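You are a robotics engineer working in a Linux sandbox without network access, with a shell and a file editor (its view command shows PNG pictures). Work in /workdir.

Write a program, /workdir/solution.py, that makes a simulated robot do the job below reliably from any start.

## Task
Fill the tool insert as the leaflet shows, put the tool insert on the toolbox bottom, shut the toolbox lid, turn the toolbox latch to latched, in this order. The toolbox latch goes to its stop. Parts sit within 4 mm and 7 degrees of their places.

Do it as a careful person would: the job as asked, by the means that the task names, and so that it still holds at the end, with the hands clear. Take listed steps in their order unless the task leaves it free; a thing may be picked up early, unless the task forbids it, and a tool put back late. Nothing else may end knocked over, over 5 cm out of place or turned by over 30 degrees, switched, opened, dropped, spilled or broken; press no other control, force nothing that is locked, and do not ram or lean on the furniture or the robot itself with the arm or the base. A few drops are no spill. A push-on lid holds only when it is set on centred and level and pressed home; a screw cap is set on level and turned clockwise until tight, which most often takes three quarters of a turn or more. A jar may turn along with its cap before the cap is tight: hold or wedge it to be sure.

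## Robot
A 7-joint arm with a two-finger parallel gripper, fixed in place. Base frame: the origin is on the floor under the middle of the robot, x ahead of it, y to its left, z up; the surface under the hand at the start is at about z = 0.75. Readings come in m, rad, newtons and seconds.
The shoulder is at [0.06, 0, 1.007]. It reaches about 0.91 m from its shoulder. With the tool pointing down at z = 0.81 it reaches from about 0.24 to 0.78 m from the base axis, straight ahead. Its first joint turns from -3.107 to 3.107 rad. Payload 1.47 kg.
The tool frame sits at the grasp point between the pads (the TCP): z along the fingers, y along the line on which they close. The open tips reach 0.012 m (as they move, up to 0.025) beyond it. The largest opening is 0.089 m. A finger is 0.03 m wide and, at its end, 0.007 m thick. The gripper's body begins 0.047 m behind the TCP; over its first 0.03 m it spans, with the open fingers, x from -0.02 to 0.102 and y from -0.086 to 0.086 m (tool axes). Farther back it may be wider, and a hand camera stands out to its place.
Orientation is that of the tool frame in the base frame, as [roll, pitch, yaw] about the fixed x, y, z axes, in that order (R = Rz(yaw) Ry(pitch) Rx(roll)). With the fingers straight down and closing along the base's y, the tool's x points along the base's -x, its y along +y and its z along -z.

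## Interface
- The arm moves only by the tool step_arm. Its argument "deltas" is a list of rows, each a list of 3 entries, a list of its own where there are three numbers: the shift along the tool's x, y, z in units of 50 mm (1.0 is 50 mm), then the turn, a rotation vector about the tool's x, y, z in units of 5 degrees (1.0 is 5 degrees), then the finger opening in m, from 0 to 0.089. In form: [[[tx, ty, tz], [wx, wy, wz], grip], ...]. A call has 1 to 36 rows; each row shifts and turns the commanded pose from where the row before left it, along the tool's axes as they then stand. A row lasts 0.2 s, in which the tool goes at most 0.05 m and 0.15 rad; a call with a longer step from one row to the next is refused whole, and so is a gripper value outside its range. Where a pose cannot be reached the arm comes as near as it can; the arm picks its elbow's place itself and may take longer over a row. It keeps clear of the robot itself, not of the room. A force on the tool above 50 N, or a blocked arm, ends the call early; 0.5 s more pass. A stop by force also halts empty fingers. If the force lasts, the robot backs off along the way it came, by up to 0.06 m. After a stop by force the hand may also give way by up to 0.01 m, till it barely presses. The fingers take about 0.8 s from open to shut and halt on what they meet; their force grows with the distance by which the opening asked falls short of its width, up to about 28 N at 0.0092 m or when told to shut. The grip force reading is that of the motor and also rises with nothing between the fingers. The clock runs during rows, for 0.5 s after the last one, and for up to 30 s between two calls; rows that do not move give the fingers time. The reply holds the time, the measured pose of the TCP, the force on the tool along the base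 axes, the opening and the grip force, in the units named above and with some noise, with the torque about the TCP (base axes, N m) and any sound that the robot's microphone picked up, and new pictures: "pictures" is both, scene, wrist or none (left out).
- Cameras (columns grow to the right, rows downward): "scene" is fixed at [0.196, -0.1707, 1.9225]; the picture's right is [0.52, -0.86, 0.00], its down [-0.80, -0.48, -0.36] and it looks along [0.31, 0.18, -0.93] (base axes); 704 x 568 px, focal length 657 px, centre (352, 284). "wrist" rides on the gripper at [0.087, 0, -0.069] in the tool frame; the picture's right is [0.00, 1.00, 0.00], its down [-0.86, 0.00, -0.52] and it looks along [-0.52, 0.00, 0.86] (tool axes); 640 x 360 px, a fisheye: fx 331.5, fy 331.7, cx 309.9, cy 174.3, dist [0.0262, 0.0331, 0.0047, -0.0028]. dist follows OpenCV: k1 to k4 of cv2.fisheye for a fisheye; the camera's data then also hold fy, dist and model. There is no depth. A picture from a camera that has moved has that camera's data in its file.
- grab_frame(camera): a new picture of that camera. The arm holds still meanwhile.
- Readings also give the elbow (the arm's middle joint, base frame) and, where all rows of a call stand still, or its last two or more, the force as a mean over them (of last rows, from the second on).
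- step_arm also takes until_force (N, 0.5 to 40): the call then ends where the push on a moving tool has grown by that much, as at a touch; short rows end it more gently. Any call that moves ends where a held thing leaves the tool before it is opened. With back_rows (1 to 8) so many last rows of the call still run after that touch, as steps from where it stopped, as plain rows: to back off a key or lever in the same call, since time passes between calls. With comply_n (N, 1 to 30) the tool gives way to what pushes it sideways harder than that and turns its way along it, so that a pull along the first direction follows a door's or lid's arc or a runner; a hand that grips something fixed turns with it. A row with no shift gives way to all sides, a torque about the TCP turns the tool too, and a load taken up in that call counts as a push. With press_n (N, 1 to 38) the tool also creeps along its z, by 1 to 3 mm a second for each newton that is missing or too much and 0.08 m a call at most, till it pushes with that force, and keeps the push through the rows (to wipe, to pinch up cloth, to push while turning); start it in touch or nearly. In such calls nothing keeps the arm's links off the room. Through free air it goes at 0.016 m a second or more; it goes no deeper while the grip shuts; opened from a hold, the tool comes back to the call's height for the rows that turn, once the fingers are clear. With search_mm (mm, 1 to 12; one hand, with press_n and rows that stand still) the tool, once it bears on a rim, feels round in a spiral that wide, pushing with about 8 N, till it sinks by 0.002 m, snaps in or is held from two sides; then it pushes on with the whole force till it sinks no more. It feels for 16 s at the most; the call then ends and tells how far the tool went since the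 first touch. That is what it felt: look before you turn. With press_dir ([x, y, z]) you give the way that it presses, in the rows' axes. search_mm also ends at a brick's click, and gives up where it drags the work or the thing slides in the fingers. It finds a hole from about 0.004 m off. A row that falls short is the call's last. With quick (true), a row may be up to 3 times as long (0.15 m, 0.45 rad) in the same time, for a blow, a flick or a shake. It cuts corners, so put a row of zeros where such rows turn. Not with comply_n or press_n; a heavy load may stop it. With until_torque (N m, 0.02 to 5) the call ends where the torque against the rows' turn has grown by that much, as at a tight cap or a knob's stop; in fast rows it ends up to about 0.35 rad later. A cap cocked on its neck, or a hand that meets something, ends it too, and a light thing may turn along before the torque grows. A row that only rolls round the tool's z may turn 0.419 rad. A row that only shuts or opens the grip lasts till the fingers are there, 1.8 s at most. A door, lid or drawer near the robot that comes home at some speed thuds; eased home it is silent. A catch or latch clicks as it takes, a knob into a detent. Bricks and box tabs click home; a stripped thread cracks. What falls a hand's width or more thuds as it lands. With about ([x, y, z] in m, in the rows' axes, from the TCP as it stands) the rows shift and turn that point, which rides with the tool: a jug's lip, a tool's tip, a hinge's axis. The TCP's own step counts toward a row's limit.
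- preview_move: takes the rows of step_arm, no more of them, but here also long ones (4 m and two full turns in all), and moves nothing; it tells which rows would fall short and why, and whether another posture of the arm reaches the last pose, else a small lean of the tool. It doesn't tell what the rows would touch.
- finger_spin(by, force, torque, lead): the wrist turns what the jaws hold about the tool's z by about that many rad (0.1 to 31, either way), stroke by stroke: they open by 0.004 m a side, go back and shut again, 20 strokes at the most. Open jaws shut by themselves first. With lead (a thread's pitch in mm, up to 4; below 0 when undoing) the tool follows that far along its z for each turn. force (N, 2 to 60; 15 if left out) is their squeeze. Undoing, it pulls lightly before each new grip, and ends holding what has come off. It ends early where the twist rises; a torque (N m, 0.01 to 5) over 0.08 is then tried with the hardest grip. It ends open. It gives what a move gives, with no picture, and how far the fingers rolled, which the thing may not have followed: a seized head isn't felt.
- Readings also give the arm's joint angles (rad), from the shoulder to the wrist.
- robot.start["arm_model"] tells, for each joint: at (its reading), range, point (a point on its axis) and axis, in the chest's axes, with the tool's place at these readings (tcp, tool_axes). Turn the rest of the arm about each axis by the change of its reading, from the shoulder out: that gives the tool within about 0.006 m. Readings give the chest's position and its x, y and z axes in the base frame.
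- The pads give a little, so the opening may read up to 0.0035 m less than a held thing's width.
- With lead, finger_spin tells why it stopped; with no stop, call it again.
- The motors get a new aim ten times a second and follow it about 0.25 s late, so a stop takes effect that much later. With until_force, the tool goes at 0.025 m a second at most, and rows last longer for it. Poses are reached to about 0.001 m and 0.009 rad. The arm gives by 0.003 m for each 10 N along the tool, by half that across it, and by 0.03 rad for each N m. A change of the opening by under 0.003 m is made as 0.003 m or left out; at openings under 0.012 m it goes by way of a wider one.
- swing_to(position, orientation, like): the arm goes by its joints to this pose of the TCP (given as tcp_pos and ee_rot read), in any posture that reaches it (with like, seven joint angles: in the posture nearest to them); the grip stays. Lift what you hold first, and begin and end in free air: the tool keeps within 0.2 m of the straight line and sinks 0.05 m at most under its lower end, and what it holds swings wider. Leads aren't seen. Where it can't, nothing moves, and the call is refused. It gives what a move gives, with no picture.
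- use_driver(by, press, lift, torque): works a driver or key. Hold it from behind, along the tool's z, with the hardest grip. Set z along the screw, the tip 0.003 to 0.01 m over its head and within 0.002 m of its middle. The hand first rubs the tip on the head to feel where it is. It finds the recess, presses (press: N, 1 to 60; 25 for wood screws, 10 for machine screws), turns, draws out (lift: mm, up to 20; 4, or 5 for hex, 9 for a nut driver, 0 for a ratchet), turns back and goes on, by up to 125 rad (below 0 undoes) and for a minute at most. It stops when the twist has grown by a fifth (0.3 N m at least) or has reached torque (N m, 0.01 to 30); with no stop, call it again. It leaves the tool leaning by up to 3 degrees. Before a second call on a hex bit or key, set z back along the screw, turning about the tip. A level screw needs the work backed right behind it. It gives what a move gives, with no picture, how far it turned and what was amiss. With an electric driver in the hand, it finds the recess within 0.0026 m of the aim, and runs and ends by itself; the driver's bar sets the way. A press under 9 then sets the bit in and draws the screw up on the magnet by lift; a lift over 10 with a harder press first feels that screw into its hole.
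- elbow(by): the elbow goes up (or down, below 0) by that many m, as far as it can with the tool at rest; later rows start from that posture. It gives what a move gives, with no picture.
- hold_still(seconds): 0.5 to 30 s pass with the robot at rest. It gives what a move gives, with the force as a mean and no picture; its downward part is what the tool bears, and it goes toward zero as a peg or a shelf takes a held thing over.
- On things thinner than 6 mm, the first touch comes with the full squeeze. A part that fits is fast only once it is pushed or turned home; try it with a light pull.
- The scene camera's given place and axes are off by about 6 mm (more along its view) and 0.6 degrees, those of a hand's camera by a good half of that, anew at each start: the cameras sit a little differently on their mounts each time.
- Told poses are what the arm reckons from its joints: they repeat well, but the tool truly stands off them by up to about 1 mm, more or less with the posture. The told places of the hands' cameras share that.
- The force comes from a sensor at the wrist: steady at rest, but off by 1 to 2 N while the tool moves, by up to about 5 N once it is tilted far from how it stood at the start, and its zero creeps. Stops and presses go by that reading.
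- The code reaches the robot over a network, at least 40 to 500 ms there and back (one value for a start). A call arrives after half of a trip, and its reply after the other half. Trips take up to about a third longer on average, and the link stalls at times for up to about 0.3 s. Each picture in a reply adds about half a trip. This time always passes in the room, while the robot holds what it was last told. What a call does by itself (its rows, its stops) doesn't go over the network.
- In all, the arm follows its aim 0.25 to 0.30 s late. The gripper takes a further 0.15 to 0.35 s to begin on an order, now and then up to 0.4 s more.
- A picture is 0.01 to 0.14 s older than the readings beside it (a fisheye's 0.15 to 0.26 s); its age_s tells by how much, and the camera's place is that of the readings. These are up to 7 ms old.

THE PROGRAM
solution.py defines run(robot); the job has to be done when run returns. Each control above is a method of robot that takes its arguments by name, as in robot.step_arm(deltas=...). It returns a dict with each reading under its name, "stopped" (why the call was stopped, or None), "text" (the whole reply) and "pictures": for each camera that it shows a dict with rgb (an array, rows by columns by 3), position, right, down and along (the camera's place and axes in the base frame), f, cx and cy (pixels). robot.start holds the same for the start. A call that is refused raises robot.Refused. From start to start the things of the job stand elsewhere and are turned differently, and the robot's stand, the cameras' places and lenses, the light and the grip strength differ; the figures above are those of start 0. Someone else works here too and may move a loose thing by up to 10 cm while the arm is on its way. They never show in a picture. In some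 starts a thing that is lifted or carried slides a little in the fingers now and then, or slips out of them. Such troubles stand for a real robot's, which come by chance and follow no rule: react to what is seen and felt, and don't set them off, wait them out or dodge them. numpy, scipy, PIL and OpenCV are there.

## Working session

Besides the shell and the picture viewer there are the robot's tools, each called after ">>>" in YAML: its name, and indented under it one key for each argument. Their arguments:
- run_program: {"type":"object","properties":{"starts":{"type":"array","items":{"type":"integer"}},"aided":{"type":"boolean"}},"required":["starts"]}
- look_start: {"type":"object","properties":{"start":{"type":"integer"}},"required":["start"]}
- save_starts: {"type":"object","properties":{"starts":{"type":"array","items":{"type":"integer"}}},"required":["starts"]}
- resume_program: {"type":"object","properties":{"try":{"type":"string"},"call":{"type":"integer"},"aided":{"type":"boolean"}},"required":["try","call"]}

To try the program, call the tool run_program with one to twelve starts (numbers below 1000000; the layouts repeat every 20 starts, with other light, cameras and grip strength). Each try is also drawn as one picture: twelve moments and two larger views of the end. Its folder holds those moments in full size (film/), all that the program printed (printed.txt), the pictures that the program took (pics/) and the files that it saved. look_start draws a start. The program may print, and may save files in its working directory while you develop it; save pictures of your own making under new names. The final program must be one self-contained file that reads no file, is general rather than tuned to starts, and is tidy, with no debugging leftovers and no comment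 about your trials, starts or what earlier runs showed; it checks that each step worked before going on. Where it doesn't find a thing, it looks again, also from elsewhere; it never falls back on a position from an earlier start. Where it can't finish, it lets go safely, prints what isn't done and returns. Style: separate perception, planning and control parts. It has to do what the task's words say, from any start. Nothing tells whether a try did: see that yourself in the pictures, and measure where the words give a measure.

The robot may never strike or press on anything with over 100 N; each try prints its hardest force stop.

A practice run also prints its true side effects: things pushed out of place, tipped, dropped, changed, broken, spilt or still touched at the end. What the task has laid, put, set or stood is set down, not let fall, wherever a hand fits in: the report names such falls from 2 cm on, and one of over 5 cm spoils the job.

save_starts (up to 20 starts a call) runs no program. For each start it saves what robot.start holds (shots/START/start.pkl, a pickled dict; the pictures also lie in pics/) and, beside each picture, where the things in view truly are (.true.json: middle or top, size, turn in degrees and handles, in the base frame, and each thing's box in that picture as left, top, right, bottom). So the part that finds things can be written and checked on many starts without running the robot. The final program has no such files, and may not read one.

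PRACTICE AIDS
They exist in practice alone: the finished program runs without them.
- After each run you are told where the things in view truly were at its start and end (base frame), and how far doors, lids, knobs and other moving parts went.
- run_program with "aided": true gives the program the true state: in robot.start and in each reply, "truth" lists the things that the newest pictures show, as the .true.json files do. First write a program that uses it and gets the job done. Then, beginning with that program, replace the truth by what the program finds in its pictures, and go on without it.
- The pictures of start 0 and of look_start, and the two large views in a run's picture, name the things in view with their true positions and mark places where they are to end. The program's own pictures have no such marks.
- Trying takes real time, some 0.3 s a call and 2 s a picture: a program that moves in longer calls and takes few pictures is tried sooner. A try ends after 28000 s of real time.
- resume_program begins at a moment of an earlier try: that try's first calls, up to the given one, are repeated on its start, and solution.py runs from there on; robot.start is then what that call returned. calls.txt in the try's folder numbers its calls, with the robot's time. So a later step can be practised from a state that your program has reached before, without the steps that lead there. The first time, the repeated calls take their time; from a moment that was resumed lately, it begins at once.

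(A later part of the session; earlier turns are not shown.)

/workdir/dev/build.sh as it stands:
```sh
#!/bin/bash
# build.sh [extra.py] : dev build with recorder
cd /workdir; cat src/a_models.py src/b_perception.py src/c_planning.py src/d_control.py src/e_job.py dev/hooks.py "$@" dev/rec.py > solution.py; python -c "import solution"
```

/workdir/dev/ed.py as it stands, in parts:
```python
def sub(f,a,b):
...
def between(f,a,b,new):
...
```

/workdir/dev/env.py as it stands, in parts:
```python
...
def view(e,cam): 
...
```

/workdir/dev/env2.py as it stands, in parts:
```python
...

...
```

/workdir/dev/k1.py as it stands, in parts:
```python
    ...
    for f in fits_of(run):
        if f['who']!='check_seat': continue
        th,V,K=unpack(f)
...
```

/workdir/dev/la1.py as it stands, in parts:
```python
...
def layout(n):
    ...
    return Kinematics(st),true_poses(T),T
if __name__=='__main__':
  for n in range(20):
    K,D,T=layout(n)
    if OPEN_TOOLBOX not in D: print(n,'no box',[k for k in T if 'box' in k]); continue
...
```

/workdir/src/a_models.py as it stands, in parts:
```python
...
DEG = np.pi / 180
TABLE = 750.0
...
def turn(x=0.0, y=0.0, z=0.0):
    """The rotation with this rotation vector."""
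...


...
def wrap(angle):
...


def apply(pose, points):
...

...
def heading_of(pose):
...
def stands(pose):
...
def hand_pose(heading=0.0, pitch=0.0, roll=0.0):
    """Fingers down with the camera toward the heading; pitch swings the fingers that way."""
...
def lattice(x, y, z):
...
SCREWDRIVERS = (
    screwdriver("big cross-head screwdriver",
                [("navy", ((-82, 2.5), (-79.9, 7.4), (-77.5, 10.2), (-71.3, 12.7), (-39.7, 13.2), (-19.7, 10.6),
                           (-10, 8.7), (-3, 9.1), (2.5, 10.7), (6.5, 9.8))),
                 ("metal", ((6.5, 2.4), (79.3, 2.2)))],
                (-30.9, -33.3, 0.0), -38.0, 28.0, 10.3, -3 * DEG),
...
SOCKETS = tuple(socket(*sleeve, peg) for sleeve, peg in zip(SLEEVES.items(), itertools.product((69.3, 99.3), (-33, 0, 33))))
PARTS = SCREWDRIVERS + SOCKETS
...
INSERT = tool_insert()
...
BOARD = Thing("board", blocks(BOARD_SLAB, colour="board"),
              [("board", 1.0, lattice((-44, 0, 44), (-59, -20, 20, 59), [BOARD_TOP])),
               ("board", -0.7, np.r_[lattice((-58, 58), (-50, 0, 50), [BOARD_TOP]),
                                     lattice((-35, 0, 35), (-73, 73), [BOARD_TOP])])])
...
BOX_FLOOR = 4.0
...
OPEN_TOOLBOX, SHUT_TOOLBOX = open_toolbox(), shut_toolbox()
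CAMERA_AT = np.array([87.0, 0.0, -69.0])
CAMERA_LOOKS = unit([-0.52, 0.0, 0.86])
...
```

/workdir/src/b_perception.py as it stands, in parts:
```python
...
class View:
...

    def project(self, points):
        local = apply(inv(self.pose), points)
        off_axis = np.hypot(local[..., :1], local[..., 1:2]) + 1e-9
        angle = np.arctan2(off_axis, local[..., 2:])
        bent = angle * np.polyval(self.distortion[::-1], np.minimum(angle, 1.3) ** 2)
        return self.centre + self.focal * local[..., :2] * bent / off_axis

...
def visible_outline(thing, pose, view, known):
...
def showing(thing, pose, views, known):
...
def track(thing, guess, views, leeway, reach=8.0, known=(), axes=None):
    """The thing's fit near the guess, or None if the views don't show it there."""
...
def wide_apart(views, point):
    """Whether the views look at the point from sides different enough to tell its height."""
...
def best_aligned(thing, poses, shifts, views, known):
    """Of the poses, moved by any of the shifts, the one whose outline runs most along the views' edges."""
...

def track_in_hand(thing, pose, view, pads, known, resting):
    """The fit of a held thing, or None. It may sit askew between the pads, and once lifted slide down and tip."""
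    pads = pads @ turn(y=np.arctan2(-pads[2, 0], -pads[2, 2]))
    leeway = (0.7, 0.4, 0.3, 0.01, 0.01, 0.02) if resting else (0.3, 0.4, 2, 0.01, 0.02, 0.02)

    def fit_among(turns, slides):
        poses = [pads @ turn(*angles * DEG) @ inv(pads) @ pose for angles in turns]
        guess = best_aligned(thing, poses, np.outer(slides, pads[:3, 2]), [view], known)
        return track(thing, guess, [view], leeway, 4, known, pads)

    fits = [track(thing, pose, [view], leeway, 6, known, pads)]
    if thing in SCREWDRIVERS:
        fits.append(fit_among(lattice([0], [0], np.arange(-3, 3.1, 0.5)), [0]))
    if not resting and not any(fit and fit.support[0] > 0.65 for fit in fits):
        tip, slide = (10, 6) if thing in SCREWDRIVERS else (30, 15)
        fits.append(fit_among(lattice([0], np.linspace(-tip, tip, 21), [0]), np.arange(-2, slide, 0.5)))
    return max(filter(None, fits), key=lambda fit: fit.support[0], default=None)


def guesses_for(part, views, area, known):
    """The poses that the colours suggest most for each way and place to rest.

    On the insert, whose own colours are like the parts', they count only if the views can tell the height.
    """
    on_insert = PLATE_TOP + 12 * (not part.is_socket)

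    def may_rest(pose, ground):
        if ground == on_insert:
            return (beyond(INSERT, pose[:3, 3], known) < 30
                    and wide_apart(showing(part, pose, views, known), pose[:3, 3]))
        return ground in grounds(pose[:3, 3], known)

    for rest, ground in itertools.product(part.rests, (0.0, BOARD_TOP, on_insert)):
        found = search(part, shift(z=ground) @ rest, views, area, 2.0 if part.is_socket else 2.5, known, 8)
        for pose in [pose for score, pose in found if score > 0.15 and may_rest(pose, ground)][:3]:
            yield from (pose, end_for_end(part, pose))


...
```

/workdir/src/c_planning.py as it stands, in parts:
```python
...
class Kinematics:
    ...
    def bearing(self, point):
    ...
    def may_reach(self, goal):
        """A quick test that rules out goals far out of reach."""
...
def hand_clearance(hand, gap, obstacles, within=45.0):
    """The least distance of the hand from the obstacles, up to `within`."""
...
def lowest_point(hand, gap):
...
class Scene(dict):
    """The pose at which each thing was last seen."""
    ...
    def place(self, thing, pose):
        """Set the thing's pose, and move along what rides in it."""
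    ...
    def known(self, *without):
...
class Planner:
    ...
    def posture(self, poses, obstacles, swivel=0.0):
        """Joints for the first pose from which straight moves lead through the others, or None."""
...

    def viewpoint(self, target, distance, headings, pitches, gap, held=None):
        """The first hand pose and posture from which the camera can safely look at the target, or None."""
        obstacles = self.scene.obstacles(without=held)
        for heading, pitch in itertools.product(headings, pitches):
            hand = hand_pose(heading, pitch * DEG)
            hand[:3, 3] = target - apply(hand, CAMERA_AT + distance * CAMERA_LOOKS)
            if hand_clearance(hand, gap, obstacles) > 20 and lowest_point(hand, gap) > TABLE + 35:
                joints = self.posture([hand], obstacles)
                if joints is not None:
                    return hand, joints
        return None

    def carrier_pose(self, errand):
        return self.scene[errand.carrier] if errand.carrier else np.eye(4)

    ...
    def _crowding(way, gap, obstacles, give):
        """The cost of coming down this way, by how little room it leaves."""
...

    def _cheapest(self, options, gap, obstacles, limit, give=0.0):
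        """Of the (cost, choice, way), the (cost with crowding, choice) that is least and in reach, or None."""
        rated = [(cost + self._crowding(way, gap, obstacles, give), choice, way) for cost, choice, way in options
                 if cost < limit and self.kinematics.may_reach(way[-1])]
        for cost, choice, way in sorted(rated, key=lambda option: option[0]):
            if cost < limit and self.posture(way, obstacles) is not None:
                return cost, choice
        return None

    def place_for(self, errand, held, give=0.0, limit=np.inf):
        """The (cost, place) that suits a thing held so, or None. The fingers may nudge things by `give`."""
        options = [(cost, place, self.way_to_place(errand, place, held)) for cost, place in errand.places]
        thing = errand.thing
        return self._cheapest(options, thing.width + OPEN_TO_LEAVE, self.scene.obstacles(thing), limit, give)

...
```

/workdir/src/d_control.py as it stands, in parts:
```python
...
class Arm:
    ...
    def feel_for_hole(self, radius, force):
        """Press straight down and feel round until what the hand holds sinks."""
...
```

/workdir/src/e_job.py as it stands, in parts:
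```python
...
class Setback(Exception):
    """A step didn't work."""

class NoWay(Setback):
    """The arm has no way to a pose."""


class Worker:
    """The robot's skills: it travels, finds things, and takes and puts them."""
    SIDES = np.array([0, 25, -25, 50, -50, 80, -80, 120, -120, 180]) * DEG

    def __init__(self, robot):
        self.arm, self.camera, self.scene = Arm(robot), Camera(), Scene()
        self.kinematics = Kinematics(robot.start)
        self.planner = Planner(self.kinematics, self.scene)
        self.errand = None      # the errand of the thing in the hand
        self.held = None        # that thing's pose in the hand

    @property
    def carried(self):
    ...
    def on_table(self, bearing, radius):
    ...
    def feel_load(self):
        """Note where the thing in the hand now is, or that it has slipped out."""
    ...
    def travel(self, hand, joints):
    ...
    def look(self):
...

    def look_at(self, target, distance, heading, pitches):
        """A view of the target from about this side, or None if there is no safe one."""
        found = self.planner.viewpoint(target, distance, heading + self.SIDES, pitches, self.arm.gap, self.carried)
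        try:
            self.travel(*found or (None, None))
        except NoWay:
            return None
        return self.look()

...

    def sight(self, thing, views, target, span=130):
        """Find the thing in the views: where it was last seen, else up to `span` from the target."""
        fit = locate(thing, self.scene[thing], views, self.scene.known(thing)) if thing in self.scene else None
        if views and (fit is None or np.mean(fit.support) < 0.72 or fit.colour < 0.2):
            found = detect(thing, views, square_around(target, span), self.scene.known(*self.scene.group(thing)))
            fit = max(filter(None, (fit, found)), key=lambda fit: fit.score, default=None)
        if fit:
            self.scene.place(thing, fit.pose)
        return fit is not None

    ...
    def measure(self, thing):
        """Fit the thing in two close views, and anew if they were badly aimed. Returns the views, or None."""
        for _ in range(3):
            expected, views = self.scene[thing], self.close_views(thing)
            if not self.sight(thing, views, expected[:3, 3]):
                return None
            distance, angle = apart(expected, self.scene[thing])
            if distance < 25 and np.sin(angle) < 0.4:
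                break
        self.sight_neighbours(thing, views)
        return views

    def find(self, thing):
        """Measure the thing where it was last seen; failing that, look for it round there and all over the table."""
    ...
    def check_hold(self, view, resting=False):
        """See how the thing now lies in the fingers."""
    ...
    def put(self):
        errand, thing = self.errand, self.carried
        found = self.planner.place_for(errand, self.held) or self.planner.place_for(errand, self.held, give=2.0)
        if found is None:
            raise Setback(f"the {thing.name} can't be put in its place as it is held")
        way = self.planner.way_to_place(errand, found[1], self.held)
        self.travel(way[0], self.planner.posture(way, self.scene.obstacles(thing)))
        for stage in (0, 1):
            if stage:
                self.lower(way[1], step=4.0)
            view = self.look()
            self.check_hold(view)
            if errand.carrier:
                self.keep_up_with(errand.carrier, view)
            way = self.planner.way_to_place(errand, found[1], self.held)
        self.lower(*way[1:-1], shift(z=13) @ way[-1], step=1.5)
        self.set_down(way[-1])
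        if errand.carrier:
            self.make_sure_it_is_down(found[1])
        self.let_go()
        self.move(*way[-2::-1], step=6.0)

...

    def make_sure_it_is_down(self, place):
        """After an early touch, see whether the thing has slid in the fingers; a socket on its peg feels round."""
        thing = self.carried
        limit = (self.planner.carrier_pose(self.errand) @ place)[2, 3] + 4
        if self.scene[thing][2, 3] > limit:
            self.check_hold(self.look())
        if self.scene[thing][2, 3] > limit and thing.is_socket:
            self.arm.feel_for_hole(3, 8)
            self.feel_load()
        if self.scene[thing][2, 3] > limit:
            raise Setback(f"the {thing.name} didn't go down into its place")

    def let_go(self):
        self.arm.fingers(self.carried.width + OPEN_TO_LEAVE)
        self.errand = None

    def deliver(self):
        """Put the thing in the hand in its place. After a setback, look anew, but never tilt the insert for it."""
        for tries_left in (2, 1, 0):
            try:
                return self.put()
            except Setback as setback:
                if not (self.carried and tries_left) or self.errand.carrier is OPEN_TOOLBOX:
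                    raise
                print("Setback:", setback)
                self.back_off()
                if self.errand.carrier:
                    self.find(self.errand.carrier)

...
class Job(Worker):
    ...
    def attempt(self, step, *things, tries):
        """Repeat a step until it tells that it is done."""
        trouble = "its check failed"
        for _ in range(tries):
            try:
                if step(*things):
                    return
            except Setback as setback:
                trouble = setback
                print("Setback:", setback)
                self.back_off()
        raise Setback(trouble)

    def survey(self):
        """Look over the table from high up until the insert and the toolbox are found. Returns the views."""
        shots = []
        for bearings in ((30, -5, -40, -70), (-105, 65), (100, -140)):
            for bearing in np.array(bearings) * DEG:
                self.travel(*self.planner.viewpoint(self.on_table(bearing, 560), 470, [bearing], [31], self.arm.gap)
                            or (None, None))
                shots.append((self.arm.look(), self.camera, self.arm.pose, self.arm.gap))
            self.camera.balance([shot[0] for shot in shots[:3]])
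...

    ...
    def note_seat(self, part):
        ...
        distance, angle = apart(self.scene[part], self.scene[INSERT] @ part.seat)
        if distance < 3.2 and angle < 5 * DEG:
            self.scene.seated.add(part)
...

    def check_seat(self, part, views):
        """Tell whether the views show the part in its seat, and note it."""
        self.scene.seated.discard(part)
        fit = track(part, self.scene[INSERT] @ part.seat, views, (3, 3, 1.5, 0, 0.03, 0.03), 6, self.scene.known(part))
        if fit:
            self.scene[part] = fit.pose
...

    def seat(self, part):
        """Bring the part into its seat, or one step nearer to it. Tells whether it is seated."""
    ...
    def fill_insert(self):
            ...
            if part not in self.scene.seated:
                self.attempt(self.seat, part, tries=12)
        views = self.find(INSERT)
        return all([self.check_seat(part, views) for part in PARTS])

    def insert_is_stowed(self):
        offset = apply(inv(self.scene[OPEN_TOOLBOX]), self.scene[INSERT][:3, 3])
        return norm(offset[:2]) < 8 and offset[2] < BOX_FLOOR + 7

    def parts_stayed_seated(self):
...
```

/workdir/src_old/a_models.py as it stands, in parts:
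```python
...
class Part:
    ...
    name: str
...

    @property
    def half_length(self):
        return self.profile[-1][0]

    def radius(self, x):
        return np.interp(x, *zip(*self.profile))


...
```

```bash
cd /workdir; cat > /tmp/e1.py <<'E'
exec(open('/workdir/dev/ed.py').read())
between('b','def track_in_hand(','def guesses_for(','''def track_in_hand(thing, pose, view, pads, known, resting):
    """The fit of a held thing, or None. A long one may sit askew between the pads; others slide and tip when lifted."""
    pads = pads @ turn(y=np.arctan2(-pads[2, 0], -pads[2, 2]))
    leeway = (0.7, 0.4, 0.3, 0.01, 0.01, 0.02) if resting else (0.3, 0.4, 0.6, 0.01, 0.02, 0.02)

    def fit_among(turns, slides):
        poses = [pads @ turn(*angles * DEG) @ inv(pads) @ pose for angles in turns]
        guess = best_aligned(thing, poses, np.outer(slides, pads[:3, 2]), [view], known)
        return track(thing, guess, [view], leeway, 4, known, pads)

    fit, rival, lead = track(thing, pose, [view], leeway, 6, known, pads), None, 0.0
    in_sight = len(visible_outline(thing, pose, view, known)) > 0.6 * len(visible_outline(thing, pose, view, ()))
    if thing in SCREWDRIVERS:
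        rival = fit_among(lattice([0], [0], np.arange(-3, 3.1, 0.5)), [0])
    elif in_sight and not resting:
        rival, lead = fit_among(lattice([0], np.arange(-30, 31, 3), [0]), np.arange(0, 15, 0.5)), 0.12
    return rival if rival and rival.support[0] > (fit.support[0] if fit else 0.45) + lead else fit


''')
between('c','    def viewpoint(','    def carrier_pose(','''    def viewpoint(self, target, distance, heading, pitches, gap, held=None, shunned=()):
        """A hand pose and posture from which the camera can safely look at the target, or None.

        It keeps near to the distance, the heading and the first pitches, and looks along none of the shunned ways.
        """
        obstacles, options = self.scene.obstacles(without=held), []
        for side, (rank, pitch), stretch in itertools.product(range(-160, 181, 20), enumerate(pitches), (1, 1.25, 1.5)):
            hand = hand_pose(heading + side * DEG, pitch * DEG)
            hand[:3, 3] = target - apply(hand, CAMERA_AT + stretch * distance * CAMERA_LOOKS)
            nearest = min((norm(way - hand[:3, :3] @ CAMERA_LOOKS) for way in shunned), default=1.0)
            if self.kinematics.may_reach(hand) and lowest_point(hand, gap) > TABLE + 35:
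                options.append((abs(side) / 30 + 0.3 * rank + 8 * (stretch - 1) + 30 * max(0.0, 0.5 - nearest), hand))
        for _, hand in sorted(options, key=lambda option: option[0]):
            joints = self.posture([hand], obstacles) if hand_clearance(hand, gap, obstacles) > 20 else None
            if joints is not None:
                return hand, joints
        return None

''')
between('c','    def _cheapest(','    def place_for(','''    def _cheapest(self, options, gap, obstacles, limit, give=0.0):
        """Of the (cost, choice, way), the (cost with crowding, choice) that is least and in reach, or None."""
        rated = [(cost + self._crowding(way, gap, obstacles, give), cost, choice, way) for cost, choice, way in options
                 if cost < limit and self.kinematics.may_reach(way[-1])]
        best = None
        for at_least, cost, choice, way in sorted(rated, key=lambda option: option[0]):
            if at_least < limit:
                steps = np.concatenate([np.linspace(a, b, 8) for a, b in zip(way, way[1:])])
                cost += self._crowding(steps, gap, obstacles, give)
                if cost < limit and self.posture(way, obstacles) is not None:
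                    best, limit = (cost, choice), cost - 0.05
        return best

''')
sub('e','''class NoWay(Setback):
    """The arm has no way to a pose."""
''','''class NoWay(Setback):
    """The arm has no way to a pose."""


class GaveUp(Exception):
    """A step didn't work however often it was tried."""
''')
sub('e','''    SIDES = np.array([0, 25, -25, 50, -50, 80, -80, 120, -120, 180]) * DEG
''','')
sub('e','''        self.held = None        # that thing's pose in the hand
''','''        self.held = None        # that thing's pose in the hand
        self.missed = {}        # for a thing, the ways along which it has just been looked at in vain
''')
between('e','    def look_at(','    def sight(','''    def look_at(self, target, distance, heading, pitches, shunned=()):
        """A view of the target from about this side, or None if there is no safe one."""
        found = self.planner.viewpoint(target, distance, heading, pitches, self.arm.gap, self.carried, shunned)
        try:
            self.travel(*found or (None, None))
        except NoWay:
            return None
        return self.look()

    def views_of(self, plans, shunned=()):
        """The views that these (target, distance, heading, pitches) give, each along another way."""
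        views = []
        for plan in plans:
            views += filter(None, [self.look_at(*plan, [*shunned, *(view.way for view in views)])])
        return views

    def close_views(self, thing):
        return self.views_of(self.planner.close_looks(thing), self.missed.get(thing, ()))

''')
sub('e','''            if not self.sight(thing, views, expected[:3, 3]):
                return None
''','''            self.missed.pop(thing, None)
            if not self.sight(thing, views, expected[:3, 3]):
                self.missed[thing] = [view.way for view in views]
                return None
''')
sub('c','''    def carrier_pose(self, errand):''','''    def close_looks(self, thing):
        """The (target, distance, heading, pitches) of two views that together tell the thing's pose well."""
        pose = self.scene[thing]
        target, heading = pose[:3, 3], heading_of(pose)
        if thing is OPEN_TOOLBOX:
            return [(apply(pose, (45, 0, 115)), 290, heading, pitches) for pitches in ((31, 20, 45), (65, 55, 45))]
        if thing is SHUT_TOOLBOX:
            return [(apply(pose, (-40, 0, 100)), 280, heading, pitches) for pitches in ((45, 55, 31), (75, 65, 55))]
        if thing.is_socket and not stands(pose):
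            return [(target, 160, heading + side, (-10, 0, 10)) for side in (0, np.pi)]
        if thing.is_socket or thing is BOARD:
            distance, pitches = (170, (5, 13, 57, 66)) if thing.is_socket else (210, (-5, 5, 15, 57))
            return [(target, distance, self.kinematics.bearing(target) + side * DEG, pitches) for side in (70, -70)]
        return [(target, 230 if thing is INSERT else 190, heading + side * DEG, (5, 15, 31, 57)) for side in (90, -90)]

    def looks_at_pegs(self):
        pose = self.scene[INSERT]
        return [(apply(pose, (84, 0, 15)), 200, heading_of(pose) + side * DEG, (0, 8, 15)) for side in (-45, 45)]

    def carrier_pose(self, errand):''')
sub('b','''    def project(self, points):''','''    @property
    def way(self):
        return self.pose[:3, 2]

    def project(self, points):''')
sub('e','''self.planner.viewpoint(self.on_table(bearing, 560), 470, [bearing], [31], self.arm.gap)''','''self.planner.viewpoint(self.on_table(bearing, 560), 470, bearing, [31], self.arm.gap)''')
# putting
sub('e','''        found = self.planner.place_for(errand, self.held) or self.planner.place_for(errand, self.held, give=2.0)
''','''        found = (self.planner.place_for(errand, self.held)
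                 or self.planner.place_for(errand, self.held, give=2.0 if errand.carrier else 12.0))
''')
sub('e','''        if errand.carrier:
            self.make_sure_it_is_down(found[1])
        self.let_go()
''','''        place = self.planner.carrier_pose(errand) @ found[1]
        if errand.carrier and thing.is_socket:
            self.work_onto_peg(place)
        self.let_go()
        self.scene.place(thing, place)
''')
between('e','    def make_sure_it_is_down(','    def let_go(','''    def work_onto_peg(self, place):
        """After an early touch, see whether the socket has slid in the fingers; if not, feel round for the peg."""
        socket, limit = self.carried, place[2, 3] + 5
        if self.scene[socket][2, 3] > limit:
            self.check_hold(self.look())
        if self.scene[socket][2, 3] > limit:
            self.arm.feel_for_hole(3, 8)
            self.feel_load()
        if self.scene[socket][2, 3] > limit:
            raise Setback(f"the {socket.name} didn't go down over its peg")

''')
sub('e','''        raise Setback(trouble)
''','''        raise GaveUp(trouble)
''')
sub('e','''            except Setback as setback:
                print(f"Not done: {', '.join(list(steps)[index:])} ({setback}).")''','''            except GaveUp as trouble:
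                print(f"Not done: {', '.join(list(steps)[index:])} ({trouble}).")''')
sub('e','''        if distance < 3.2 and angle < 5 * DEG:''','''        if distance < (2.7 if part.is_socket else 3.2) and angle < 5 * DEG:''')
sub('e','''        fit = track(part, self.scene[INSERT] @ part.seat, views, (3, 3, 1.5, 0, 0.03, 0.03), 6, self.scene.known(part))
''','''        fit = track_in_seat(part, self.scene[INSERT] @ part.seat, views, self.scene.known(part))
''')
sub('b','''def guesses_for(''','''def track_in_seat(part, seat, views, known):
    """The fit of a part that is in or near its seat, or None."""
    in_depth, lies = wide_apart(showing(part, seat, views, known), seat[:3, 3]), not stands(seat)
    return track(part, seat, views, (3, 3, 4 if in_depth else 0.5, 0, 0.03 * lies, 0.03 * lies), 6, known)


def guesses_for(''')
sub('e','''                self.attempt(self.seat, part, tries=12)
        views = self.find(INSERT)
        return all([self.check_seat(part, views) for part in PARTS])
''','''                self.attempt(self.seat, part, tries=10)
        views = self.find(INSERT)
        for part in SCREWDRIVERS:
            self.check_seat(part, views)
        views = self.views_of(self.planner.looks_at_pegs())
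        self.sight(INSERT, views, self.scene[INSERT][:3, 3], 40)
        for part in SOCKETS:
            self.check_seat(part, views)
        return len(self.scene.seated) == len(PARTS)
''')
sub('e','''        offset = apply(inv(self.scene[OPEN_TOOLBOX]), self.scene[INSERT][:3, 3])
        return norm(offset[:2]) < 8 and offset[2] < BOX_FLOOR + 7
''','''        return norm(apply(inv(self.scene[OPEN_TOOLBOX]), self.scene[INSERT][:3, 3])[:2]) < 8
''')
E
python /tmp/e1.py; cat dev/ed.py; sed -n 100,147p src/a_models.py | grep -n "def " ; grep -n -A5 "^def apart\|^def stands\|^def level_frame" src/a_models.py
```

```text
def sub(f,a,b):
    f='/workdir/src/'+{'a':'a_models.py','b':'b_perception.py','c':'c_planning.py','d':'d_control.py','e':'e_job.py'}[f]
    s=open(f).read(); assert s.count(a)==1,(f,a,s.count(a)); open(f,'w').write(s.replace(a,b))
def between(f,a,b,new):
    f='/workdir/src/'+{'a':'a_models.py','b':'b_perception.py','c':'c_planning.py','d':'d_control.py','e':'e_job.py'}[f]
    s=open(f).read(); assert s.count(a)==1,(f,a,s.count(a)); i=s.index(a); j=s.index(b,i+1); open(f,'w').write(s[:i]+new+s[j:])
2:def circle(count):
7:def lattice(x, y, z):
11:def rounded_outline(x, y, z, radius):
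34:    def __init__(self, vertices, colour=None, hollow=False):
39:    def crossing(self, points, rays):
47:def blocks(*boxes, colour=None):
69:def stands(pose):
70-    return abs(rise_of(pose)) > np.pi / 4
71-
72-
73:def level_frame(pose):
74-    return shift(*pose[:3, 3]) @ turn(z=heading_of(pose))
75-
76-
77:def apart(a, b):
78-    """The distance between two poses, and the angle between their x axes."""
79-    return norm(a[:3, 3] - b[:3, 3]), np.arccos(np.clip(a[:3, 0] @ b[:3, 0], -1, 1))
80-
81-
82-def axis_pose(origin, heading, rise=0.0):
```

```bash
cd /workdir; cat > /tmp/e2.py <<'E'
exec(open('/workdir/dev/ed.py').read())
sub('e','''            self.missed.pop(thing, None)
            if not self.sight(thing, views, expected[:3, 3]):
                self.missed[thing] = [view.way for view in views]
''','''            missed = self.missed.pop(thing, [])
            if not self.sight(thing, views, expected[:3, 3]):
                self.missed[thing] = missed[-2:] + [view.way for view in views]
''')
E
python /tmp/e2.py; cat dev/la1.py | head -20; cat > dev/v9.py <<'E'
exec(open('/workdir/dev/la1.py').read().split('if __name__')[0].split('\nfor n in')[0])
for n in range(20):
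    kin,P=layout(n)[:2]; sc=Scene(); sc.update(P); pl=Planner(kin,sc); out=[]; t0=time.time()
    for th in [t for t in (*PARTS,INSERT,BOARD,OPEN_TOOLBOX,'pegs') if t in sc or t=='pegs']:
        ways=[]; d=[]
        plans=pl.looks_at_pegs() if th=='pegs' else pl.close_looks(th)
        for p in plans:
            f=pl.viewpoint(*p,21,None,ways)
            if f is None: d.append('NONE'); continue
            H=f[0]; ways.append(H[:3,:3]@CAMERA_LOOKS); dist=norm(apply(H,CAMERA_AT)-p[0]); pitch=np.arctan2(H[2,0],-H[2,2])/DEG
            side=wrap(np.arctan2(H[0,1],-H[1,1])-p[2])/DEG
            if abs(dist-p[1])>1 or abs(side)>1 or abs(pitch-p[3][0])>1: d.append('%d/%d/%d'%(dist,side,pitch))
        a=np.arccos(ways[0]@ways[1])/DEG if len(ways)==2 else 0
        if d: out.append('%s%s %d'%(th if th=='pegs' else th.name[:6],d,a))
    print(n,'%.1fs'%(time.time()-t0),' '.join(out).replace("'",''))
E
python dev/v9.py
```

```text
exec(open('/workdir/dev/env2.py').read())
import json,pickle
def layout(n):
    T={}
    for c in ('scene','wrist'):
        d=json.load(open(f'/workdir/shots/{n}/pics/000_{c}.true.json')); d=d if isinstance(d,list) else d.get('things',d)
        for t in d: T[t['name']]=t
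    st=pickle.load(open(f'/workdir/shots/{n}/start.pkl','rb'))
    return Kinematics(st),true_poses(T),T
if __name__=='__main__':
  for n in range(20):
    K,D,T=layout(n)
    if OPEN_TOOLBOX not in D: print(n,'no box',[k for k in T if 'box' in k]); continue
    B=D[OPEN_TOOLBOX]; sc=Scene(); sc[SHUT_TOOLBOX]=B; P=Planner(K,sc); O=np.array([[0,0,0,1.]])
    lift, push, twist = latch_lift(), latch_push(), latch_twist()
    to_push = [shift(-25, 0, 0) @ drawn_back(lift[-1]), push[0]]
    to_twist = [shift(-30, 0, -10) @ push[-1], drawn_back(twist[0])]
    W=dict(lid=[drawn_back(lid_arc()[0]),*lid_arc(),drawn_back(lid_arc()[-1])],all=[drawn_back(lift[0]), *lift, *to_push, *push, *to_twist, *twist, drawn_back(twist[-1])],lift=[drawn_back(lift[0]), *lift,drawn_back(lift[-1])],push=[push[0],*push,to_twist[0]],twist=[drawn_back(twist[0]),*twist,drawn_back(twist[-1])])
    piv=apply(B,LATCH_PIVOT)
    print(n,'r %.0f bear %.0f rel %.0f'%(norm((piv-K.shoulder)[:2]),K.bearing(piv)/DEG,wrap(heading_of(B)-K.bearing(piv))/DEG),{k:len(P.easy_postures([B@h for h in w],O)) for k,w in W.items()})
0 0.5s yellow[169/0/12] 41
1 0.5s 
2 0.5s purple[159/0/0] 72 tool i[229/0/14] 42
3 0.5s slim c[189/-20/5] 51
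4 0.5s 
5 0.6s yellow[169/0/12] 41 purple[169/-59/12, 212/0/5] 28
6 0.5s slim c[189/-100/31, 189/0/57] 25 tool i[229/0/14] 42
7 0.6s slim c[189/99/30, 189/0/57] 25 yellow[212/0/57, 212/59/57] 32 red so[169/0/12] 41 pink s[169/-59/5, 212/0/5] 32 purple[212/0/57, 212/80/66] 30
8 0.5s 
9 0.6s slim f[189/59/14] 36 slim c[189/80/14] 32 yellow[169/-59/12, 169/59/57] 43 red so[169/0/12, 169/20/5] 38 pink s[169/0/12] 41 purple[212/0/57, 254/40/5] 32
10 0.6s slim f[189/60/5] 44 slim c[189/-80/14, 189/20/5] 27
11 0.6s yellow[212/0/57, 169/59/57] 32 red so[169/0/12] 41 pink s[169/0/12] 41 purple[169/-40/12, 254/0/4] 34 tool i[229/0/14] 42
12 0.6s slim c[189/80/5] 39 yellow[169/0/12] 41 purple[169/-40/5, 169/20/5] 32
13 0.5s slim c[189/99/14, 189/0/57] 32 tool i[229/0/14] 42
14 0.6s yellow[169/20/5, 169/40/12] 38 red so[169/0/12] 41 purple[169/-59/12, 212/59/57] 43
15 0.5s tool i[229/0/14] 42
16 0.6s slim c[237/0/5] 52 tool i[229/0/14] 42
17 0.5s slim c[189/-20/5] 51 tool i[229/0/14] 42
18 0.6s slim f[189/-80/14] 32 slim c[189/-100/14, 189/0/57] 32
19 0.5s slim c[189/-59/14] 36 yellow[169/0/12] 41 purple[169/0/12] 41
```

```bash
cd /workdir; python dev/h1.py runs/019_start{60,61,65,69,70,71,73,74,76} 2>&1 | grep -v "^('" ; sed -i "s/if f\['who'\]!='check_seat'/if f['who'] not in ('check_seat','track_in_seat')/" dev/k1.py; dev/build.sh && echo built
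```

```text
start60 58 slim flat  None err [0.6 1.3 0.5] tilt 0 16 true [-35.  -1.  30.]
start61 76 slim flat  None err [-0.7  1.3  0.7] tilt 0 24 true [-36.  -1.  30.]
start61 169 yellow soc None err [-1.3  0.4 -0.1] tilt 0 1 true [ 8. -0. 27.]
start61 261 white sock [0.61] err [-0.5  0.7  0.3] tilt 0 0 true [ 6. -0. 22.]
start65 42 big cross- [0.79] err [-2.9  1.3 -0.5] tilt 2 3 true [-37.  -0.  29.]
start65 47 big cross- [0.89] err [-3.2 -1.5 -1.2] tilt 1 1 true [-36.   1.  29.]
start65 158 green sock [0.81] err [-3.1  1.5  0.9] tilt 0 0 true [-3. -1. 24.]
start65 163 green sock [0.86] err [-2.1  0.4  2.2] tilt 0 1 true [-4.  1. 24.]
start65 166 green sock [0.93] err [-2.2  0.5  2.2] tilt 0 2 true [-3.  1. 24.]
start65 341 white sock [0.6] err [-1.1 -1.5 -0.7] tilt 1 1 true [-7.  1. 27.]
start65 362 white sock [0.59] err [-0.5 -1.3  0.4] tilt 0 0 true [ 6.  1. 21.]
start69 65 slim flat  None err [-1.2  0.5 -1.7] tilt 0 0 true [-38.  -0.   8.]
start69 67 slim flat  None err [-1.5  0.6 -1.1] tilt 0 0 true [-38.  -0.   7.]
start69 127 mains test [0.9] err [ 0.4  0.3 -3. ] tilt 0 1 true [-27.  -0.  28.]
start70 60 slim flat  [0.55] err [-1.7 -1.3 -1.6] tilt 0 0 true [-39.   1.   7.]
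start70 65 slim flat  [0.6] err [-1.  -0.3  0.1] tilt 1 0 true [-40.  -0.   7.]
start70 155 yellow soc None err [-0.6 -0.5  0.6] tilt 0 1 true [-5.  1. 25.]
start70 206 pink socke [0.61] err [-1.8 -0.2 -0.5] tilt 1 0 true [ 1.  0. 23.]
start70 250 white sock [0.6] err [-0.4  0.8  0.2] tilt 1 1 true [ 6. -1. 23.]
start71 576 tool inser [0.61] err [-1.8  0.6  0.4] tilt 0 0 true [  4. -53.  39.]
start74 154 green sock None err [-0.   0.   0.5] tilt 0 0 true [-6. -0. 25.]
start74 312 white sock [0.58] err [-1.3  1.1  0.9] tilt 1 0 true [ 8. -0. 22.]
built
```

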